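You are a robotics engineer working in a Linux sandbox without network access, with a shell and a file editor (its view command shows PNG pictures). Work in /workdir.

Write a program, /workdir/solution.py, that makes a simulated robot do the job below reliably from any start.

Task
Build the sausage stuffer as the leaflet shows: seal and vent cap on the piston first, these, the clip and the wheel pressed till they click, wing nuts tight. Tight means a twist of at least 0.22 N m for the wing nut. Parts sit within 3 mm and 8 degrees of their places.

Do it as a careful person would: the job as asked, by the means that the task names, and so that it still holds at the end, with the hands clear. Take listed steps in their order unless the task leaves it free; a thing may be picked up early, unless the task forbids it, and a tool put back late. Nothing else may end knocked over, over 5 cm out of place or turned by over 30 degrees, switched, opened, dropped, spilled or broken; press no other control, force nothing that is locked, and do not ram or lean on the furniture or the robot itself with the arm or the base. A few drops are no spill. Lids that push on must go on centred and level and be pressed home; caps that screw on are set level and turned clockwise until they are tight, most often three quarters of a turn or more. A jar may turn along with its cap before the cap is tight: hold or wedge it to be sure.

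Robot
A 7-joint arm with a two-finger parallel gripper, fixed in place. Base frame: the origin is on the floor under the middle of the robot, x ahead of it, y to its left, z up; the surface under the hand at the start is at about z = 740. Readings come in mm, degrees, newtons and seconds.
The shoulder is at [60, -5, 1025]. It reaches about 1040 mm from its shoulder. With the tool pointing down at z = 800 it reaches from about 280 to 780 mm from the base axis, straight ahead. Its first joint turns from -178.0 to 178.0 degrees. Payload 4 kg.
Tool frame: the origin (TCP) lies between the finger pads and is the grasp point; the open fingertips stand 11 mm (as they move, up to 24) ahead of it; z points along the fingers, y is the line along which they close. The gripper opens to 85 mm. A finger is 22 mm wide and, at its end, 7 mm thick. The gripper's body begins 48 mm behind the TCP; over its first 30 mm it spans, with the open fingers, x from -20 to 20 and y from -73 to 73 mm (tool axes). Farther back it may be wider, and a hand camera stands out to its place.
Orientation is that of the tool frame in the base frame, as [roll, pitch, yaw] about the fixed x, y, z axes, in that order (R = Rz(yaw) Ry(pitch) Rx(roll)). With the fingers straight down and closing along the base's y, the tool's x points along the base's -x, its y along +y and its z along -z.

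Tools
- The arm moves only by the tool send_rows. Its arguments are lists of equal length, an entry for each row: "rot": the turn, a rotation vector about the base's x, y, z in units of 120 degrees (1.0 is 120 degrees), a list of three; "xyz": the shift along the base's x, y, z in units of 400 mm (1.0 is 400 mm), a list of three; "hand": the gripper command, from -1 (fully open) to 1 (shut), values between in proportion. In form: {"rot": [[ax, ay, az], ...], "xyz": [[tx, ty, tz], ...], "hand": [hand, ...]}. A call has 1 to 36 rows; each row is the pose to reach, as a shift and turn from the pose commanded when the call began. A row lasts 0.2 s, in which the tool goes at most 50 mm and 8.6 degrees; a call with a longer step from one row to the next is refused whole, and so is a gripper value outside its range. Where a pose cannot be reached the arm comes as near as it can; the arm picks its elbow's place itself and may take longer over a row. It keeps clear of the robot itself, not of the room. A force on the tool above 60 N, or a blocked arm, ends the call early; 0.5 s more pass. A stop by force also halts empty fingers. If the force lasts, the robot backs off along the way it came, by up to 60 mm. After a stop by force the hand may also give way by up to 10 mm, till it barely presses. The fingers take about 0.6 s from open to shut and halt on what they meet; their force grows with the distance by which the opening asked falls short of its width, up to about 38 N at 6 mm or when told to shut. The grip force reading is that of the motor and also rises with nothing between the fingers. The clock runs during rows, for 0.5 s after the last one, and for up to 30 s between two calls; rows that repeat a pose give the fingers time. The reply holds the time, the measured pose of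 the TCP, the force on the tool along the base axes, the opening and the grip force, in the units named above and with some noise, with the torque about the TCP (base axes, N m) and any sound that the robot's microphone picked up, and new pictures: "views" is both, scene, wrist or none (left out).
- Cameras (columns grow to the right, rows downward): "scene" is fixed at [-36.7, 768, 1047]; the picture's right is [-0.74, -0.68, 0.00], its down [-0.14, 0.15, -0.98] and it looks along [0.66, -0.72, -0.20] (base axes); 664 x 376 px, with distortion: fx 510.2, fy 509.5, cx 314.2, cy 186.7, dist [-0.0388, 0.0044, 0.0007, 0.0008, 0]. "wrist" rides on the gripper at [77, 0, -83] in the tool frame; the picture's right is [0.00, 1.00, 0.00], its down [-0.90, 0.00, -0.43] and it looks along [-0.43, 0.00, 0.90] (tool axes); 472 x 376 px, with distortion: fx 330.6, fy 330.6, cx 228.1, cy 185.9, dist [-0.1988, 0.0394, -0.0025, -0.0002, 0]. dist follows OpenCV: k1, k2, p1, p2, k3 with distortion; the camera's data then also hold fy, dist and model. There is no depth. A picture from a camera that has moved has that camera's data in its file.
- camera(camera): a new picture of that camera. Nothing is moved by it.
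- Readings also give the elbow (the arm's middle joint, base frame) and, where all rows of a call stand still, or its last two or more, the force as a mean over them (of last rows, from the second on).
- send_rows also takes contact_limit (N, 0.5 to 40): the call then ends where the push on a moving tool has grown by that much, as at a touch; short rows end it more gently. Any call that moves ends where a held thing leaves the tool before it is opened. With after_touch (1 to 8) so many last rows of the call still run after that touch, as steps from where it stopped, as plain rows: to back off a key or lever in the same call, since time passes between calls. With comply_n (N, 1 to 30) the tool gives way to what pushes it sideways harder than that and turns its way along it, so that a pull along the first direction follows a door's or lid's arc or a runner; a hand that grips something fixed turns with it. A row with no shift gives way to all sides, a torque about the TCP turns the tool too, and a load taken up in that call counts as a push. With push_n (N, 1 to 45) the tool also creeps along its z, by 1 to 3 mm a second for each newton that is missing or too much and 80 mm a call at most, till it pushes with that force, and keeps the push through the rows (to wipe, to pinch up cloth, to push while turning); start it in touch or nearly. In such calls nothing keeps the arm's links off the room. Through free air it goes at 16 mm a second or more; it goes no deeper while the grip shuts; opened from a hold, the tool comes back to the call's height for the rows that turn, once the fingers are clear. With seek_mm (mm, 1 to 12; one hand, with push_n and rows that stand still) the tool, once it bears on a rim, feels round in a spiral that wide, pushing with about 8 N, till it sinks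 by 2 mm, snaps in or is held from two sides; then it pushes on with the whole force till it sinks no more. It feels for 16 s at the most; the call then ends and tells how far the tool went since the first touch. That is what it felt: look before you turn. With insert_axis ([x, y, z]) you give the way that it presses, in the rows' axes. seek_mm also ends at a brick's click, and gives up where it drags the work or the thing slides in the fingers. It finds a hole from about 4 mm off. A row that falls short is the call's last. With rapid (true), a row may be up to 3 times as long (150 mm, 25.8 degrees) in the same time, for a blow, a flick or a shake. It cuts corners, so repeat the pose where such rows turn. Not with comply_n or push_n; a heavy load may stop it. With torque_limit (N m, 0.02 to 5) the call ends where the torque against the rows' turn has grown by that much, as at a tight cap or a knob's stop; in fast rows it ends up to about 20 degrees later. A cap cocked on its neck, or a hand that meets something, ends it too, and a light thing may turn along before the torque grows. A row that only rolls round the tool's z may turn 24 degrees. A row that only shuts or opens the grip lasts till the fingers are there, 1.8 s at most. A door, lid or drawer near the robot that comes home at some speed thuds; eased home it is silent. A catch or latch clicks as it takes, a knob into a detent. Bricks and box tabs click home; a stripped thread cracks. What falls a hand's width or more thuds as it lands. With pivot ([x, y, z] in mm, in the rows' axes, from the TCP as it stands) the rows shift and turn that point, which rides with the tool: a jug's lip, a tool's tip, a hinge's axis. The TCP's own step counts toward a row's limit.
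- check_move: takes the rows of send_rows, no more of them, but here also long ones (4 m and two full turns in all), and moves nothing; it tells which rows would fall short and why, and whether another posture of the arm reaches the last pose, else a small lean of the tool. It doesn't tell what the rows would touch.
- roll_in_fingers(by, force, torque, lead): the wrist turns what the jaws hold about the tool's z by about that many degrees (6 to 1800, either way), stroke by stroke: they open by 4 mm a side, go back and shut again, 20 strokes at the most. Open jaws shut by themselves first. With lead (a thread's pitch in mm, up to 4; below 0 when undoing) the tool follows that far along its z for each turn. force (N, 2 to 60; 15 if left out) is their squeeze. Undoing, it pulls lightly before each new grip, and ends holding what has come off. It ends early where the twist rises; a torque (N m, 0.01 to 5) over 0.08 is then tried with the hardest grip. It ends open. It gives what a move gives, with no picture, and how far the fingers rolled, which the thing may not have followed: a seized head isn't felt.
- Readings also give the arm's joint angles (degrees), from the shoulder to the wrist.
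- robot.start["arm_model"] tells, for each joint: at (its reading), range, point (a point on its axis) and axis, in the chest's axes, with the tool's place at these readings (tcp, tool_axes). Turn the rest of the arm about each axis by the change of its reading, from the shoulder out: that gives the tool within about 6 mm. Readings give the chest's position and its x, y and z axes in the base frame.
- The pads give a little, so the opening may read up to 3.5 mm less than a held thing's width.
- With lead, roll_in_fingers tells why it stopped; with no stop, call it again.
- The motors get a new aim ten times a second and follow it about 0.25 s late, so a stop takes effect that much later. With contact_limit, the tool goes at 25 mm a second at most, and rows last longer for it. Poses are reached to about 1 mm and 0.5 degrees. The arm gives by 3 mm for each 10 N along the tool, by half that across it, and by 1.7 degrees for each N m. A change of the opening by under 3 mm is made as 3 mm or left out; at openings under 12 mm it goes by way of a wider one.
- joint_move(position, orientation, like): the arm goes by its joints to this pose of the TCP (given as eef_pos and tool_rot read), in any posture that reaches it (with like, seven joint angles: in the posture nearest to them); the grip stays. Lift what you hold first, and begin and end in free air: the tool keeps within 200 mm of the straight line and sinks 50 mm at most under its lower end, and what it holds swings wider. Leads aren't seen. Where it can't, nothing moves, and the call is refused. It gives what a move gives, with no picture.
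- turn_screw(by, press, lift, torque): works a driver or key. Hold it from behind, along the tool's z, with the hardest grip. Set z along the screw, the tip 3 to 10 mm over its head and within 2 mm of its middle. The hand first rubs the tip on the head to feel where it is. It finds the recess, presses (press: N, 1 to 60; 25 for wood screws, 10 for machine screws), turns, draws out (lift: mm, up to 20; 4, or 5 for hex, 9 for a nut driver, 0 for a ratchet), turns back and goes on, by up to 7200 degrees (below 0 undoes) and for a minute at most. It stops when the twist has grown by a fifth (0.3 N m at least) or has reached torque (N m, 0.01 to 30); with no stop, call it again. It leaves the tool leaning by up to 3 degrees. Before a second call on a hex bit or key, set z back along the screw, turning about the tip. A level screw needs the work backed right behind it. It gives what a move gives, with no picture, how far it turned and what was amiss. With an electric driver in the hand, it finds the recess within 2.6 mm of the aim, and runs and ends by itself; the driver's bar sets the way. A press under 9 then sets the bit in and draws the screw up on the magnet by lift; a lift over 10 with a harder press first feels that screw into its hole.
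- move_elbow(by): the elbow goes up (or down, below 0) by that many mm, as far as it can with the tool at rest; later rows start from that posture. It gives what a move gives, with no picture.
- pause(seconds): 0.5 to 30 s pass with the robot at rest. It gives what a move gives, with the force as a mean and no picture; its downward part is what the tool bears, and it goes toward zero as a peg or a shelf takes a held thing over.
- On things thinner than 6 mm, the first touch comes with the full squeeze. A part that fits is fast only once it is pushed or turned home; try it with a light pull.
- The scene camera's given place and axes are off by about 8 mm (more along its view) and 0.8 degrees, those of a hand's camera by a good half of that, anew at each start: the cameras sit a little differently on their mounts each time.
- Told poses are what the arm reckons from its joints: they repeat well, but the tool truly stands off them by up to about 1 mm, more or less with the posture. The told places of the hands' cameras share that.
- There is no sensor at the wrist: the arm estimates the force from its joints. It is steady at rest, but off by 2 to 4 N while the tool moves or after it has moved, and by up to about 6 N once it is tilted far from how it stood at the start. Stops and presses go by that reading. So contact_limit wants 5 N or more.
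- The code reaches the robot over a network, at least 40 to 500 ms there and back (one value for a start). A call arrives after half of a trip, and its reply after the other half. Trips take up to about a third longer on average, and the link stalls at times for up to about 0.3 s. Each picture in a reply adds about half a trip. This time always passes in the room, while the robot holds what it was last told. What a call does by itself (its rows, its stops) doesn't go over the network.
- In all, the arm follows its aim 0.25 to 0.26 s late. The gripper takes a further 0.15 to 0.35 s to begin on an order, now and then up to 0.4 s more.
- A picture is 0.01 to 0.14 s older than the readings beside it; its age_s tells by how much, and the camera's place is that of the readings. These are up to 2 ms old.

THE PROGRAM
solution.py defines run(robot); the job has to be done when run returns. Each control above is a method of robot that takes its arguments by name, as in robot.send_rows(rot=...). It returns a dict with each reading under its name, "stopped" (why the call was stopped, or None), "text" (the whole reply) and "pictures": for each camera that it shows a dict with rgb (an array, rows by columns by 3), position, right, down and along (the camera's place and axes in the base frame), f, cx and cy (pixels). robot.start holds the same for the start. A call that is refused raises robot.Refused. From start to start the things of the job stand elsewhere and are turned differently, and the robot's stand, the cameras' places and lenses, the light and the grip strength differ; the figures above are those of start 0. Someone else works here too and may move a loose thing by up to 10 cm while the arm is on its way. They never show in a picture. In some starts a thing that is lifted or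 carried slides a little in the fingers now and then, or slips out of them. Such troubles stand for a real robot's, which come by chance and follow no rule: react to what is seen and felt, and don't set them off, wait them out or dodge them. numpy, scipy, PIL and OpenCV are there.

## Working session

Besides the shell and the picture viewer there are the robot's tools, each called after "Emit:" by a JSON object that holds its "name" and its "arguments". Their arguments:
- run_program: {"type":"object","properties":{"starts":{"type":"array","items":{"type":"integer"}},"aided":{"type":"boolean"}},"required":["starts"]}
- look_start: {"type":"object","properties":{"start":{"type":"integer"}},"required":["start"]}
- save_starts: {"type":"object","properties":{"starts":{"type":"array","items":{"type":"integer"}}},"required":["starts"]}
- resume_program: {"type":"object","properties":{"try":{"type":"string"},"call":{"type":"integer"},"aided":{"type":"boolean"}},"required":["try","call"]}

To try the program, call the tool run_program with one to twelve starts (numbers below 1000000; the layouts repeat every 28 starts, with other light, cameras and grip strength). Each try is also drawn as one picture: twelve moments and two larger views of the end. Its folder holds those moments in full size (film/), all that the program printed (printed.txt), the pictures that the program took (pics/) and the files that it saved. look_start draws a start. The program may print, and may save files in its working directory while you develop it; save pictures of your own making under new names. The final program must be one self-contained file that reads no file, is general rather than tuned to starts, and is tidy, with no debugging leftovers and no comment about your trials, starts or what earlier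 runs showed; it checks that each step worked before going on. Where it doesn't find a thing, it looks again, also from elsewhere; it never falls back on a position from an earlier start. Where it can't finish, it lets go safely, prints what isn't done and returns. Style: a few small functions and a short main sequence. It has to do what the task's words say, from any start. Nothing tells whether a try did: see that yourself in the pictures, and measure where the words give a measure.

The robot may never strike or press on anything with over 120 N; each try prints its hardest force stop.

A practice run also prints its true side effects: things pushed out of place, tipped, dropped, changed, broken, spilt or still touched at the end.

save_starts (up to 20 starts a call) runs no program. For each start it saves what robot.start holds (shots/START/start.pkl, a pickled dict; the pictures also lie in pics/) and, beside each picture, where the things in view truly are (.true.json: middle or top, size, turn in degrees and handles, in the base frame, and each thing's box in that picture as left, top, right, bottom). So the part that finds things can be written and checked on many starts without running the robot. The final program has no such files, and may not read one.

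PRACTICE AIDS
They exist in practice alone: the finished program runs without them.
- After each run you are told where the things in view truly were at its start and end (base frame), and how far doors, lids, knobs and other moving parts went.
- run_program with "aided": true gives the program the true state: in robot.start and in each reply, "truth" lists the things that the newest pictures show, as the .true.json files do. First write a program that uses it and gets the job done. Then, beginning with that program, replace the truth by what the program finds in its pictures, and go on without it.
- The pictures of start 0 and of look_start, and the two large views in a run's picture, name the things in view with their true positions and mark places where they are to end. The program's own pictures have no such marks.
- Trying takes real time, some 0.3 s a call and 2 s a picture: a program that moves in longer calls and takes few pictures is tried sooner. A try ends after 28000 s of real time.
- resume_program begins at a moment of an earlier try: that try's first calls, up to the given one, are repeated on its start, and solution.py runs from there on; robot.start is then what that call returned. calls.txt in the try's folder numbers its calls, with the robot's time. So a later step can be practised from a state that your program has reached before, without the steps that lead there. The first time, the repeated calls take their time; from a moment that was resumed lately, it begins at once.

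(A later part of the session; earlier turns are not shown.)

```bash
cd /workdir; cat src/h_fitter.py; cat dev/dbg.py; cat dev/col.py
```

```text
# ---------------------------------------------------------------- handling the parts

NUDGES = [(0, 0, 0), (0, 0, 0), (1.2, 0, 0), (-1.2, 0, 0), (0, 1.2, 0), (0, -1.2, 0)]
TIGHT = 0.36                             # N m: what the task asks for, and a margin for the noise of the reading


class Fitter:
    """Carries the parts to their seats and fastens them."""

    def __init__(self, robot):
        self.arm = Arm(robot)
        self.scene = Scene(self.arm)
        self.part = self.held = self.origin = None           # the part in hand, its pose there, and where it was taken
        self.clicked = set()

    def take(self, part, grip):
        """Shuts the fingers on the part."""
        arm, scene = self.arm, self.scene
        arm.rise()
        arm.grip(grip.width + SLACK)
        arm.travel(up(scene.poses[part] @ grip.pose, 50))
        scene.refine(part, [scene.shoot()], (20, 20, 0, 0, 0, 1 if part.mark else 10))
        goal = scene.poses[part] @ grip.pose
        arm.move(up(goal, 12), contact_limit=12)
        arm.move(goal, within=0.6, contact_limit=10)
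        arm.grip(grip.width - 8)
        if abs(arm.gap - grip.width) > 3.5:
            raise Trouble(f'the fingers missed the {part.name}')

    def pick(self, part, grip):
        self.take(part, grip)
        self.part, self.held, self.origin = part, inv(grip.pose), self.scene.poses[part]
        self.arm.load = put(self.held, part.mesh.bounds)

    def sight(self):
        """Measures how the part sits in the fingers, and returns the picture."""
        shot = self.scene.shoot()
        pose, match = align(self.scene.mesh(self.part), shot.tool @ self.held, [shot], [], SLIPPING, shot.tool)
        if match < SEEN:
            raise Trouble(f'the {self.part.name} has shifted in the fingers')
        self.scene.poses[self.part], self.held = pose, inv(shot.tool) @ pose
        return shot

    def release(self):
        self.part = self.arm.load = None
        self.arm.grip(self.arm.gap + 10)
        self.arm.move(up(self.arm.pose, 50))

    def set_down(self, pose):
        self.arm.travel(up(pose @ inv(self.held), 14))
        self.arm.lower(17)
        self.arm.shift((0, 0, 0.7, 0, 0, 0))
        self.scene.poses[self.part] = pose
        self.release()

    def recover(self):
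        """Puts back what the hand holds, or notes where it fell, and gets clear."""
        if self.arm.load is not None:
            self.set_down(self.origin)
        elif self.part:
            self.scene.poses[self.part] = frame((*self.arm.pose[:2, 3], TABLE)) @ self.part.rest
            self.part = None
        else:
            self.arm.grip(self.arm.gap + 10)
        self.arm.rise()

    def shelve(self, part, use=None, waiting=()):
        """Moves the part to a free place, lying so that use(room, pose) is low; or else what keeps the hand from it."""
        room, grips = self.scene.room(part, fixed=waiting), [*part.grips, *part.spares]
        costs = room.gripping(part, self.scene.poses[part], grips)
        if costs.min() >= BLOCKED:
            grip = cheapest(grips, costs, f'the {part.name} cannot be gripped')
            return self.clear(room.hits(reach_of(self.scene.poses[part] @ grip.pose, grip.width + SLACK)), *waiting, part)
        grips, costs = zip(*((grip, cost) for grip, cost in zip(grips, costs) if cost < BLOCKED))
        use = use or (lambda room, pose: room.gripping(part, pose, part.grips).min())
        options = []
        for point in islice(room.spots(part, put(within_reach(self.scene.poses[STAND]), (0, -25, 0))), 10):
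            for pose in (frame(point, (0, 0, yaw)) @ part.rest for yaw in ROUND):
                if (later := use(room, pose)) < BLOCKED:
                    totals = 2 * later + room.gripping(part, pose, grips) + costs
                    options += [(totals.min(), pose, grips[totals.argmin()])] * bool(totals.min() < BLOCKED)
            if any(option[0] < 5 for option in options):
                break
        _, pose, grip = cheapest(options, [option[0] for option in options], f'there is no place for the {part.name}')
        self.pick(part, grip)
        self.set_down(pose)

    def clear(self, blockers, *waiting):
        """Moves the first of these parts out of the way."""
        self.scene.find(blockers[0])
        self.shelve(blockers[0], waiting=waiting)

    def draw_stand(self, attempt):
        """Slides the stand toward the robot if the hand cannot work straight down on it."""
        scene, grips = self.scene, STAND.grips
        if attempt:
            scene.find(STAND)
        for _ in range(8):
            start, room = scene.poses[STAND], scene.room(STAND)
            step = change(start, within_reach(start))
            if not step.any():
                return
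            end = moved(start, step)
            costs = [scene.room().gripping(STAND, start, [grip])[0] + room.gripping(STAND, end, [grip])[0] for grip in grips]
            grip = cheapest(grips, costs, 'the stand cannot be gripped')
            way = [moved(start, step * share) for share in np.linspace(0, 1 + 10 / norm(step), 8)]
            swept = [put(pose, STAND.mesh.surface(3)) for pose in way] + [reach_of(pose @ grip.pose, grip.width + SLACK) for pose in way]
            if blockers := [part for part in room.hits(np.vstack(swept)) if part]:
                self.clear(blockers)
                continue
            self.take(STAND, grip)
            self.arm.move(moved(self.arm.pose, step), pace=5)
            self.release()
            scene.poses[STAND] = end
            scene.find(STAND)
        raise Trouble('the stand is still out of reach')

    def fetch(self, part):
        """Picks the part up with a grip that can seat it, making room first if need be; returns its seat."""
        scene, host = self.scene, part.host
        for _ in range(7):
            if host is not STAND:
                scene.find(host)
            scene.find(part)
            room = scene.room(part, fixed=[host])
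            seating = room.seating(part, scene.poses[host])
            costs = seating + room.gripping(part, scene.poses[part], part.grips)
            if costs.min() < BLOCKED:
                way, grip = np.unravel_index(costs.argmin(), costs.shape)
                self.pick(part, part.grips[grip])
                return seats(part)[way]
            if seating.min() < BLOCKED:
                self.shelve(part, lambda room, pose: (seating + room.gripping(part, pose, part.grips)).min())
            elif host is not STAND:
                self.shelve(host, lambda room, pose: room.bearing(host, scene.mesh(host), pose).seating(part, pose).min())
            else:
                seat, grip = cheapest(list(product(seats(part), part.grips)), seating.ravel(), 'its seat is out of reach')
                self.clear(room.hits(reach_of(up(scene.poses[host], part.short) @ seat @ grip.pose, grip.width + 10)))
        raise Trouble('there is no room to take it')

    def insert(self, part, seat):
        """Lines the held part up over its seat and lowers it in; returns the force reading in free air."""
        arm, scene = self.arm, self.scene

        def goal(height):
            return up(scene.poses[part.host] @ seat @ inv(self.held), height)
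        arm.travel(goal(part.hovers[0]))
        for attempt, nudge in enumerate(NUDGES):
            for height in part.hovers[-1 if attempt else 0:]:
                arm.move(goal(height))
                scene.refine(part.host, [self.sight()], (3, 3, 0, 0, 0, 0.5))
            arm.move(frame(nudge) @ goal(height), within=0.4)
            free = arm.force
            arm.lower(height - part.short + 5)
            arm.bear(min(part.push, 8) or 3, free)
            if change(goal(0), arm.pose)[2] < part.jam:
                return free
            arm.move(up(arm.pose, 8))
        raise Trouble('it does not go in')

    def fit(self, part, attempt):
        """Brings the part to its seat and lets go of it there."""
        arm, scene = self.arm, self.scene
        if attempt and part.host is STAND:
            scene.find(STAND)
        seat, clicks = self.fetch(part), arm.clicks
        free = self.insert(part, seat)
        arm.load = None
        if part.push and arm.clicks == clicks:
            arm.bear(part.push, free)
        if part.short:
            arm.move(up(arm.pose, 1.5), within=1)
        else:
            arm.bear(1, free)
        self.release()
        if arm.clicks > clicks:
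            self.clicked.add(part)
        scene.confirm(part, seat)

    def tamp(self, part, attempt):
        """Presses on the seated part with the fingertips, unless it has clicked home."""
        arm, scene, host = self.arm, self.scene, part.host
        if part in self.clicked:
            return
        if attempt:
            scene.find(host)
        costs = scene.room(fixed=KIT).gripping(part, up(scene.poses[host] @ part.seat, 4), part.tamps, 0)
        press = cheapest(part.tamps, costs, 'there is no room to press it')

        def goal(height):
            return up(scene.poses[host] @ part.seat @ press.pose, height)
        arm.rise()
        arm.grip(press.width)
        arm.travel(goal(35))
        scene.refine(host, [scene.shoot()], (3, 3, 0, 0, 0, 0.5))
        arm.move(goal(9), within=0.5)
        free, clicks = arm.force, arm.clicks
        arm.lower(13)
        arm.bear(34, free)
        arm.move(goal(35))
        if arm.clicks == clicks:
            raise Trouble('it has not clicked')
        self.clicked.add(part)

    def tighten(self, nut, attempt):
        """Turns the nut down its stud, half a turn at a stroke, until it is tight."""
        arm, scene = self.arm, self.scene
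        grip = up(scene.poses[STAND] @ self.nut_seat @ nut.grips[0].pose, 1)
        ...

# ======== development helpers
import pickle, time, json
TRUE_NAME={'stand':'stuffer stand','piston':'stuffer piston','seal':'piston seal','vent cap':'vent cap','barrel':'stuffer barrel','nozzle':'stuffing nozzle','clip':'nozzle clip','crosshead':'stuffer crosshead','wing nut':'wing nut','wheel':'hand wheel'}
def true_poses(T):
    out={}
    for p in KIT:
        c=[t for t in T if t['name']==TRUE_NAME[p.name]]
        if p in NUTS: c=sorted(c,key=lambda t:t['centre'][1])[NUTS.index(p):]
        if not c: continue
        t=c[0]; off={'stand':9,'barrel':5.5,'nozzle':33.7}.get(p.name,0)
        out[p]=frame((*t['centre'][:2],TABLE),(0,0,t['yaw']))@frame((0,off,0))@p.rest
    return out
def true_clutter(T):
    H=np.full(CELLS,TABLE,np.float32)
    for t in T:
        if t['name']=='stuffer stand':
            x,y=(np.array(t['centre'][:2])-CORNER).astype(int); H[x+150:x+300,y-215:y+215]=1005
        elif t['name'] not in TRUE_NAME.values() and t['name']!='leaflet':
            x,y=(np.array(t['centre'][:2])-CORNER).astype(int); r=int(max(t['size'][:2])/2); H[x-r:x+r,y-r:y+r]=t['foot_top_z'][1]
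    return H
def fmt(T): return '[%.1f %.1f %.1f | %.1f %.1f %.1f]'%(*T[:3,3],*Rotation.from_matrix(T[:3,:3]).as_euler('xyz',degrees=True))
KNOWN={'t','eef_pos','tool_rot','contact_force','ft_torque','finger_gap','gripper_force','stopped','text','pictures','truth','joint angles','elbow','chest position','chest axes','arm_model',"joints allow a turn about the tool's z of"}
def show(o,tag=''):
    print(tag,'t',o['t'],o['eef_pos'],o['tool_rot'],'F',o['contact_force'],'T',o['ft_torque'],'gap',o['finger_gap'],'gf',o['gripper_force'],o['stopped'] or '',{k:v for k,v in o.items() if k not in KNOWN} or '')
def tell(o,*names):
    for t in o.get('truth',[]):
        if any(TRUE_NAME[n]==t['name'] for n in names): print('   true',{k:v for k,v in t.items() if k not in('box','size')})
def overlay(shot,poses,scale=2,only=None):
    im=(255*(shot.picture['rgb'][:,:,::-1]/255.)**.75).astype(np.uint8); im=cv2.resize(im,None,fx=scale,fy=scale,interpolation=cv2.INTER_CUBIC)
    for p,T in poses.items():
        if only and p not in only: continue
        for u in shot.edges(p,T,poses)[1]: cv2.circle(im,tuple(np.round((u+.5)*scale-.5).astype(int)),0,(255,255,0),2 if scale>2 else 1)
    return im
def tile(ims,cols,f='/workdir/tmp/a.png'):
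    H=max(i.shape[0] for i in ims);W=max(i.shape[1] for i in ims)
    ims=[np.pad(i,((0,H-i.shape[0]+2),(0,W-i.shape[1]+2),(0,0))) for i in ims]
    while len(ims)%cols: ims.append(np.zeros_like(ims[0]))
    cv2.imwrite(f,np.vstack([np.hstack(ims[i:i+cols]) for i in range(0,len(ims),cols)]))
LOUD=False; _note=Arm.note
def note(self,o):
    if getattr(self,'aim',None): print('  e',change(self.aim(0),frame(o['eef_pos'],o['tool_rot'])).round(1),'F',o.get('mean force',o['contact_force']),o['gripper_force'],o['finger_gap'],o.get('heard',''),(o['stopped'] or '')[:40])
    elif LOUD and (o['stopped'] or 'out of reach' in o['text'] or 'heard' in o): show(o,'STOP')
    return _note(self,o)
Arm.note=note; Arm.aim=None
from lib import *
import glob,warnings; warnings.simplefilter('ignore')
def load(f):
    d=pickle.load(open(f,'rb')); T=list(d['truth'])
    for s in d['shots']:
        for t in s['truth']:
            if not any(u['name']==t['name'] and norm(np.subtract(u['centre'],t['centre']))<5 for u in T): T.append(t)
    return d,T
if __name__=='__main__':
  acc={}
  for f in sorted(glob.glob('/workdir/runs/01[89]*/survey.pkl')):
    d,T=load(f); P=true_poses(T); S=[Shot(s['pic'],s['tool'],s['gap'],np.eye(4)) for s in d['shots']]
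    P[STAND],mount,m=calibrate(P[STAND],S); S=[Shot(s['pic'],s['tool'],s['gap'],mount) for s in d['shots']]
    g=grid(np.arange(480,700,5.),np.arange(0,400,5.),[740.]).reshape(-1,3); cols=[]
    for s in S:
        u=s.pixels(put(inv(s.camera),g)); ok=s.shows(u)&(u[:,1]<240)
        if ok.any(): cols.append(s.sample(s.image,u[ok][None])[0])
    tab=np.median(np.vstack(cols),0); print(f.split('/')[-2],'match %.2f'%m,change(np.eye(4),mount).round(1),tab.round(),[np.median(c,0)[1].round() for c in cols if len(c)>500])
    def feat(c):
        L=np.log((c.clip(0)+6)/(tab+6)); return np.c_[L[:,0]-L[:,1],L[:,2]-L[:,1],L[:,1]]
    acc.setdefault('table',[]).append(feat(np.vstack(cols)))
    for p,Tp in P.items():
        pts=put(Tp,p.mesh.surface(2)); pts=pts[pts[:,2]<765]; c=put(Tp,p.mesh.corners.mean(0))
        for s in S:
            u=s.pixels(put(inv(s.camera),pts)); ok=s.shows(u)&(u[:,1]<240)
            if ok.mean()>.9:
                M=np.zeros(s.image.shape[:2],np.uint8); M[u[ok,1].round().astype(int),u[ok,0].round().astype(int)]=1
                M=cv2.erode(cv2.morphologyEx(M,cv2.MORPH_CLOSE,np.ones((3,3))),np.ones((3,3)))
                acc.setdefault(p.name,[]).append(feat(s.image[M>0]))
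  for k,v in acc.items():
    v=np.vstack(v); print('%-10s'%k,*[np.percentile(v[:,i],(5,25,50,75,95)).round(2) for i in range(3)])
```

```bash
cd /workdir; cat dev/x1.py; cat dev/s1.py dev/s2.py; ls runs; ls runs/020_start100; cat shots/0/pics/*wrist*.true.json | head -60
```

```text
DOWN=np.array([0,0,-1.,0,0,0])
class Bench:
    def __init__(self, robot):
        self.robot=robot; self.arm=Arm(robot); self.mount=np.eye(4); self.n=0; self.log=[]
        T=self.T=robot.start['truth']; self.poses=true_poses(T); self.clutter=true_clutter(T); self.done=[]
    def riders(self,part): return [p for p in self.done if p.host is part]
    def others(self,part): return {p:T for p,T in self.poses.items() if p is not part and p not in self.riders(part)}
    def room(self,part=None): return Room(self.clutter,self.others(part))
    def place(self,part,pose):
        self.poses[part]=pose
        for p in self.riders(part): self.place(p,pose@p.seat)
    def shoot(self,tag=''):
        o=self.robot.camera(camera='wrist'); self.o=o
        s=Shot(o['pictures']['wrist'],self.arm.pose,self.arm.gap,self.mount); return s
    def save(self,s,tag,only=None):
        self.n+=1; cv2.imwrite('v%02d_%s.png'%(self.n,tag.replace(' ','')),overlay(s,self.poses,2,only))
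        self.log.append(dict(tag=tag,pic=s.picture,tool=s.tool,gap=s.gap,mount=self.mount,poses={KIT.index(p):T for p,T in self.poses.items()},truth=self.o.get('truth')))
        pickle.dump(self.log,open('log.pkl','wb'))
    def look(self,target,dist,yaw,tilt):
        self.arm.travel(viewpoint(self.room(),target,dist,yaw,tilt)); return self.shoot()
    def calib(self):
        c=put(self.poses[STAND],(0,-10,60))
        S=[self.look(c,d,y,t) for d,y,t in ((290,90,20),(290,0,0),(250,0,55),(250,-60,45),(290,-90,20))]
        self.poses[STAND],self.mount,m=calibrate(self.poses[STAND],S); print('calib',fmt(self.poses[STAND]),change(np.eye(4),self.mount).round(2),m)
    def find(self,part):
        s=self.look(put(self.poses[part],part.mesh.corners.mean(0)),200,0,30)
        T=true_poses(self.o['truth']); old=T[part] if part not in NUTS else min([T[n] for n in NUTS if n in T],key=lambda t:norm(t-self.poses[part]))
        T,m=align(part,old,[s],self.others(part)); print('find',part.name,fmt(T),'vs truth',change(old,T).round(1),'match %.2f'%m); self.place(part,T); self.save(s,'find'+part.name,[part])
    def costs(self,part,room,pose,grips,slack=14):
        return np.array([room.cost(pose@g.pose,min(OPEN,g.width+slack),put(inv(g.pose),part.mesh.corners)) for g in grips])
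    def seat_costs(self,part,room):
        return np.array([self.costs(part,room,up(self.poses[part.host],part.short)@part.seat@spin(360*k/part.turns),part.grips,8) for k in range(part.turns)])
    def pick(self,part,grip):
        arm=self.arm; arm.grip(grip.width+20)
        arm.travel(up(self.poses[part]@grip.pose,50))
        s=self.shoot(); T,m=align(part,self.poses[part],[s],self.others(part)); print('pre',part.name,change(self.poses[part],T).round(1),'match %.2f'%m); self.place(part,T); self.save(s,'pre'+part.name,[part])
        arm.move(up(T@grip.pose,10),contact_limit=15); arm.move(T@grip.pose,.6,contact_limit=10); show(arm.reply,'at'); print('   err',change(T@grip.pose,arm.pose).round(1))
        arm.grip(max(0,grip.width-8)); show(arm.reply,'gripped')
        self.held=inv(grip.pose); arm.load=put(self.held,part.mesh.corners)
        arm.move(up(arm.pose,30)); show(arm.reply,'lifted'); self.inhand(part,'lifted')
    def inhand(self,part,tag):
        s=self.shoot(); self.place(part,self.arm.pose@self.held)
        x,m=fit(part,[s],lambda x,s:s.tool@twist(x)@self.held,(2,.3,2,1,4,1),(8,6,4,3,2,2),self.others(part)); print('inhand',part.name,x.round(1),'match %.2f'%m)
        self.held=twist(x)@self.held; self.place(part,self.arm.pose@self.held); self.save(s,tag+part.name,[part,part.host]); tell(self.o,part.name); print('   est',fmt(self.poses[part]))
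        return s
    def drop(self,part):
        arm=self.arm; self.place(part,arm.pose@self.held); arm.grip(arm.gap+12); arm.load=None; show(arm.reply,'released'); arm.move(up(arm.pose,50))
        s=self.shoot(); self.save(s,'after'+part.name,[part]); tell(self.o,part.name,part.host.name)
    def stage(self,part):
        room=self.room(part); pk=part.grips+EXTRA.get(part,[])
        a=self.costs(part,room,self.poses[part],pk); b=self.seat_costs(part,room).min(0)
        A=[(g,c) for g,c in zip(pk,a) if c<9]; B=[(g,c) for g,c in zip(part.grips,b) if c<9]; print('stage',len(A),len(B))
        r=np.abs(part.mesh.corners[:,:2]).max()
        free=cv2.distanceTransform((room.tight<=TABLE).astype(np.uint8),cv2.DIST_L2,5)
        sp=grid(np.arange(420,700,20),np.arange(-50,560,20)).reshape(-1,2); sp=sp[free[cells(sp)]>r+35]
        sp=sp[np.argsort(np.abs(norm(sp-SHOULDER[:2],axis=1)-560)+.2*norm(sp-self.poses[part][:2,3],axis=1))]
        for p in sp[:40:4]:
            opts=[]
            for y in ROUND:
                S=frame((*p,TABLE),(0,0,y))@part.rest
                cb=(self.costs(part,room,S,[g for g,c in B])+[c+g.cost for g,c in B]).min()
                if cb<9:
                    ca=self.costs(part,room,S,[g for g,c in A])+[c+g.cost for g,c in A]; opts.append((ca.min()+2*cb,S,A[ca.argmin()][0]))
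            if opts and min(o[0] for o in opts)<20: break
        c,S,g=min(opts,key=lambda o:o[0]); print('stage at',fmt(S),c)
        self.pick(part,g); arm=self.arm; arm.travel(up(S@inv(self.held),10)); self.inhand(part,'stage')
        arm.move(up(S@inv(self.held),5)); arm.shift(DOWN*5.5,1,contact_limit=6); show(arm.reply,'set'); self.drop(part)
    def fetch(self,part):
        for k in range(3):
            self.find(part); room=self.room(part)
            c=self.seat_costs(part,room)+self.costs(part,room,self.poses[part],part.grips)+[g.cost for g in part.grips]
            if c.min()<9: break
            self.stage(part)
        k,i=np.unravel_index(c.argmin(),c.shape); g=part.grips[i]; seat=part.seat@spin(360*k/part.turns); print('plan',part.name,k,i,c.min())
        self.pick(part,g); arm=self.arm; host=part.host
        aim=lambda h:up(self.poses[host]@seat@inv(self.held),h)
        arm.travel(aim(part.entry+6)); 
        for h in ([part.entry+6,25] if part is SEAL else [part.entry+6]):
            arm.move(aim(h))
            s=self.inhand(part,'hover'); T,m=align(host,self.poses[host],[s],self.others(host),(2,2,0,0,0,1),(4,3,2,2)); print('host',change(self.poses[host],T).round(1),'match %.2f'%m); self.place(host,T)
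            arm.move(aim(h),.4)
        return aim
    def probe(self,part,aim,step,limit,deep):
        arm=self.arm
        for k in range(60):
            st=arm.shift(DOWN*step,1); e=change(aim(0),arm.pose); o=arm.reply
            print('  e',e.round(1),'F',o['contact_force'],o['gripper_force'],o['finger_gap'],{k:v for k,v in o.items() if k not in KNOWN and k!='mean force'} or '')
            if st or o['contact_force'][2]>limit or e[2]<deep: break
    def install(self,part,*a,**k):
        for n in range(6):
            try: return self.install1(part,*a,**k)
            except Trouble as e:
                print('TROUBLE',e); self.arm.aim=None; self.arm.load=None; self.arm.move(up(self.arm.pose,30)); self.arm.grip(85); self.shoot(); tell(self.o,part.name)
                T=true_poses(self.o['truth'])
                if part in T and part not in NUTS: self.place(part,T[part])
    def install1(self,part,limit=30,start=12):
        aim=self.fetch(part); arm=self.arm; free=arm.force; c0=arm.clicks; arm.aim=aim
        st=arm.shift(change(arm.pose,aim(part.short-3)),2,contact_limit=6); show(arm.reply,'lowered'); print('  e',change(aim(0),arm.pose).round(1),'free',free)
        arm.bear(limit,free); self.shoot(); tell(self.o,part.name,part.host.name); arm.bear(1,free); arm.aim=None
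        T=arm.pose; self.drop(part); self.done.append(part)
        if part in (SEAL,CAP,CLIP,WHEEL) and arm.clicks==c0: self.tamp(part,T)
        self.place(part,self.poses[part.host]@part.seat)
        pickle.dump((self.mount,{KIT.index(p):T for p,T in self.poses.items()},[KIT.index(p) for p in self.done],self.T),open('state_%d.pkl'%KIT.index(part),'wb')); print('STATE',part.name,arm.reply['t'])
    def tamp(self,part,T):
        arm=self.arm; gap=59 if part is SEAL else 0; host=part.host
        R=T.copy(); R[:3,3]=0
        if part is SEAL: R=hand(np.degrees(np.arctan2(T[1,3],T[0,3]-60)),56)
        c=min((put(R,(x,0,fingertip(gap))) for x in (11,-11)),key=lambda p:p[2]); aim=lambda h:up(frame(put(self.poses[host]@part.seat,(0,0,part.mesh.corners[:,2].max()))-c)@R,h)
        arm.move(cruising(arm.pose)); arm.grip(gap); arm.travel(aim(25)); s=self.shoot(); self.place(part,self.poses[host]@part.seat)
        T,m=align(host,self.poses[host],[s],self.poses,(5,5,0,0,0,1),(12,8,6,4,3,2,2)); print('host',change(self.poses[host],T).round(1),'match %.2f'%m); self.place(host,T)
        self.save(s,'pretamp',[part,host]); tell(self.o,part.name,'piston'); arm.move(aim(12),.5); free=arm.force; arm.aim=aim
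        arm.shift(change(arm.pose,aim(-3)),2,contact_limit=6); arm.bear(35,free); arm.bear(1,free); arm.aim=None
        arm.move(aim(50)); s=self.shoot(); self.save(s,'tamped',[part]); tell(self.o,part.name,'piston')
EXTRA={CAP:grips(12.6,(0,0,1.5),9,(0,180),(0,20,40),CAP_REST),CLIP:grips(15.6,(0,0,3),13,(0,180),(0,20,40))+grips(51.5,(0,0,2),14,(90,270),(0,15))}
def run(robot):
    b=Bench(robot); b.calib()
    b.install(SEAL,4); b.install(CAP,4)
    b.install(BARREL,10); b.install(NOZZLE,10); b.install(CLIP,33); b.install(PISTON,20); b.install(CROSSHEAD,10)

def run(robot):
    arm=Arm(robot); out=[]
    for r,az in [(460,-15),(460,10),(460,35),(460,58),(700,50),(700,33),(700,16),(700,-1),(700,-18)]:
        pose=frame((60,0,TABLE))@spin(az)@frame((r,0,0))@hand(0,25)@frame(-LENS-LENS_AXIS*430)
        arm.hop(pose,joints(pose))
        o=robot.camera(camera='wrist')
        out.append(dict(pic=o['pictures']['wrist'],tool=arm.pose,gap=arm.gap,truth=o['truth']))
    pickle.dump(dict(shots=out,truth=robot.start['truth']),open('survey.pkl','wb'))

import warnings; warnings.simplefilter('ignore')
EXTRA={CAP:grips(12.6,(0,0,1.5),9,(0,180),(0,20,40),CAP_REST),CLIP:grips(15.6,(0,0,3),13,(0,180),(0,20,40))+grips(51.5,(0,0,2),14,(90,270),(0,15))}
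def run(robot):
    arm=Arm(robot); T=robot.start['truth']; P=true_poses(T); C=true_clutter(T)
    for part in KIT[1:]:
        if part not in P: continue
        try:
            room=Room(C,{p:t for p,t in P.items() if p is not part})
            g=best(part.grips+EXTRA.get(part,[]),lambda g:room.cost(P[part]@g.pose,min(85,g.width+14))+g.cost)
            if g is None: continue
            arm.grip(g.width+16); arm.travel(up(P[part]@g.pose,40))
            o=robot.camera(camera='wrist'); N=true_poses(o['truth'])
            if part not in NUTS and part in N and norm(N[part][:3,3]-P[part][:3,3])>5:
                print('MOVED',part.name,change(P[part],N[part]).round()); continue
            arm.move(P[part]@g.pose,contact_limit=15); arm.grip(max(0,g.width-8)); G=arm.pose; t0=arm.reply['t']
            arm.load=put(inv(g.pose),part.mesh.corners)
            arm.move(up(G,30))
            a=np.degrees(np.arctan2(P[STAND][1,3],P[STAND][0,3]-60)-np.arctan2(G[1,3],G[0,3]-60))
            arm.travel(cruising(frame((60,0,0))@spin(a)@frame((-60,0,0))@drawn_in(cruising(G,arm.load)),arm.load))
            arm.travel(up(G,10)); o=robot.camera(camera='wrist')
            t=[t for t in o['truth'] if t['name']==TRUE_NAME[part.name]]; t0_=[t for t in T if t['name']==TRUE_NAME[part.name]]
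            if t and part not in NUTS:
                d=np.subtract(t[0]['centre'],t0_[0]['centre'])-(0,0,10)
                if norm(d)>2.5 or abs(t[0]['tilt']-t0_[0]['tilt'])>3: print('SLID',part.name,d,t[0]['tilt'],t0_[0]['tilt'])
            arm.move(G,contact_limit=6) if 0 else arm.shift(change(arm.pose,G),contact_limit=6); arm.load=None; arm.grip(g.width+12); arm.move(up(arm.pose,30))
        except Trouble as e:
            print('TROUBLE',part.name,e,'dt %.1f'%(arm.reply['t']-t0),arm.pose[:3,3].round(),arm.reply.get('heard'),'from',P[part][:3,3].round()); arm.load=None
            robot.pause(seconds=3); o=robot.camera(camera='scene'); tell(o,part.name)
            if not any(t['name']==TRUE_NAME[part.name] for t in o['truth']): print('   not in view')
        except robot.Refused as e: print('REFUSED',part.name,str(e)[:100]); return
002_start1
004_start11
005_start24
006_start4
007_start4
008_start4
009_start9
010_start9
011_start2
012_start2
013_start2
014_start2
014_start30
015_start30
016_start30
017_start30
018_start28
018_start29
018_start31
019_start33
019_start34
019_start36
019_start38
019_start41
019_start42
019_start45
019_start48
019_start53
019_start55
020_start100
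020_start101
020_start102
020_start103
020_start104
020_start105
020_start106
020_start107
020_start108
020_start109
calls.txt
film
film.png
pics
printed.txt
solution.py
{"time_s": 0.0, "things": [{"name": "stuffer stand", "centre": [606.0, 194.0, 824.0], "size": [170.0, 122.0, 169.0], "yaw": -89.0, "tilt": 0, "foot_top_z": [740.0, 909.0], "box": [371, 171, 493, 298]}, {"name": "stuffer barrel", "centre": [619.0, 444.0, 797.0], "size": [78.0, 89.0, 115.0], "yaw": 85.0, "tilt": 0, "foot_top_z": [740.0, 855.0]}, {"name": "stuffing nozzle", "centre": [432.0, 255.0, 751.0], "size": [32.0, 72.0, 32.0], "yaw": -78.0, "tilt": 8, "foot_top_z": [731.0, 772.0], "box": [477, 91, 491, 128]}, {"name": "stuffer piston", "centre": [647.0, 24.0, 822.0], "size": [70.0, 70.0, 164.0], "yaw": -140.0, "tilt": 0, "foot_top_z": [740.0, 904.0], "box": [297, 213, 346, 299]}, {"name": "stuffer crosshead", "centre": [460.0, -1.0, 751.0], "size": [152.0, 28.0, 22.0], "yaw": -132.0, "tilt": 0, "foot_top_z": [740.0, 762.0], "box": [272, 61, 365, 157]}, {"name": "nozzle clip", "centre": [374.0, 342.0, 748.0], "size": [52.0, 17.0, 17.0], "yaw": 55.0, "tilt": 0, "foot_top_z": [740.0, 757.0]}, {"name": "piston seal", "centre": [530.0, 352.0, 745.0], "size": [71.0, 71.0, 10.0], "yaw": -66.0, "tilt": 0, "foot_top_z": [740.0, 749.0]}, {"name": "vent cap", "centre": [535.0, -75.0, 746.0], "size": [13.0, 13.0, 16.0], "yaw": -151.0, "tilt": 88, "foot_top_z": [740.0, 753.0], "box": [252, 158, 265, 172]}, {"name": "wing nut", "centre": [432.0, 155.0, 750.0], "size": [36.0, 17.0, 20.0], "yaw": 88.0, "tilt": 0, "foot_top_z": [740.0, 760.0], "box": [425, 85, 451, 100]}, {"name": "wing nut", "centre": [376.0, 202.0, 750.0], "size": [36.0, 17.0, 20.0], "yaw": -103.0, "tilt": 0, "foot_top_z": [740.0, 760.0], "box": [462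, 46, 486, 63]}, {"name": "hand wheel", "centre": [567.0, -19.0, 752.0], "size": [58.0, 58.0, 25.0], "yaw": 125.0, "tilt": 0, "foot_top_z": [740.0, 765.0], "box": [279, 169, 323, 212]}, {"name": "yellow sprouting tier", "centre": [466.0, -240.0, 761.0], "size": [130.0, 110.0, 42.0], "yaw": 61.0, "tilt": 0, "foot_top_z": [740.0, 782.0], "box": [67, 65, 177, 164]}, {"name": "orange sprouting tier", "centre": [641.0, -264.0, 761.0], "size": [130.0, 110.0, 42.0], "yaw": 11.0, "tilt": 0, "foot_top_z": [740.0, 782.0], "box": [82, 194, 164, 279]}, {"name": "siphon cap", "centre": [488.0, -378.0, 751.0], "size": [18.0, 18.0, 22.0], "yaw": -89.0, "tilt": 0, "foot_top_z": [740.0, 762.0], "box": [23, 128, 43, 145]}, {"name": "wooden lid knob", "centre": [418.0, -394.0, 754.0], "size": [26.0, 26.0, 28.0], "yaw": -89.0, "tilt": 0, "foot_top_z": [740.0, 768.0], "box": [-4, 74, 26, 99]}]}
```

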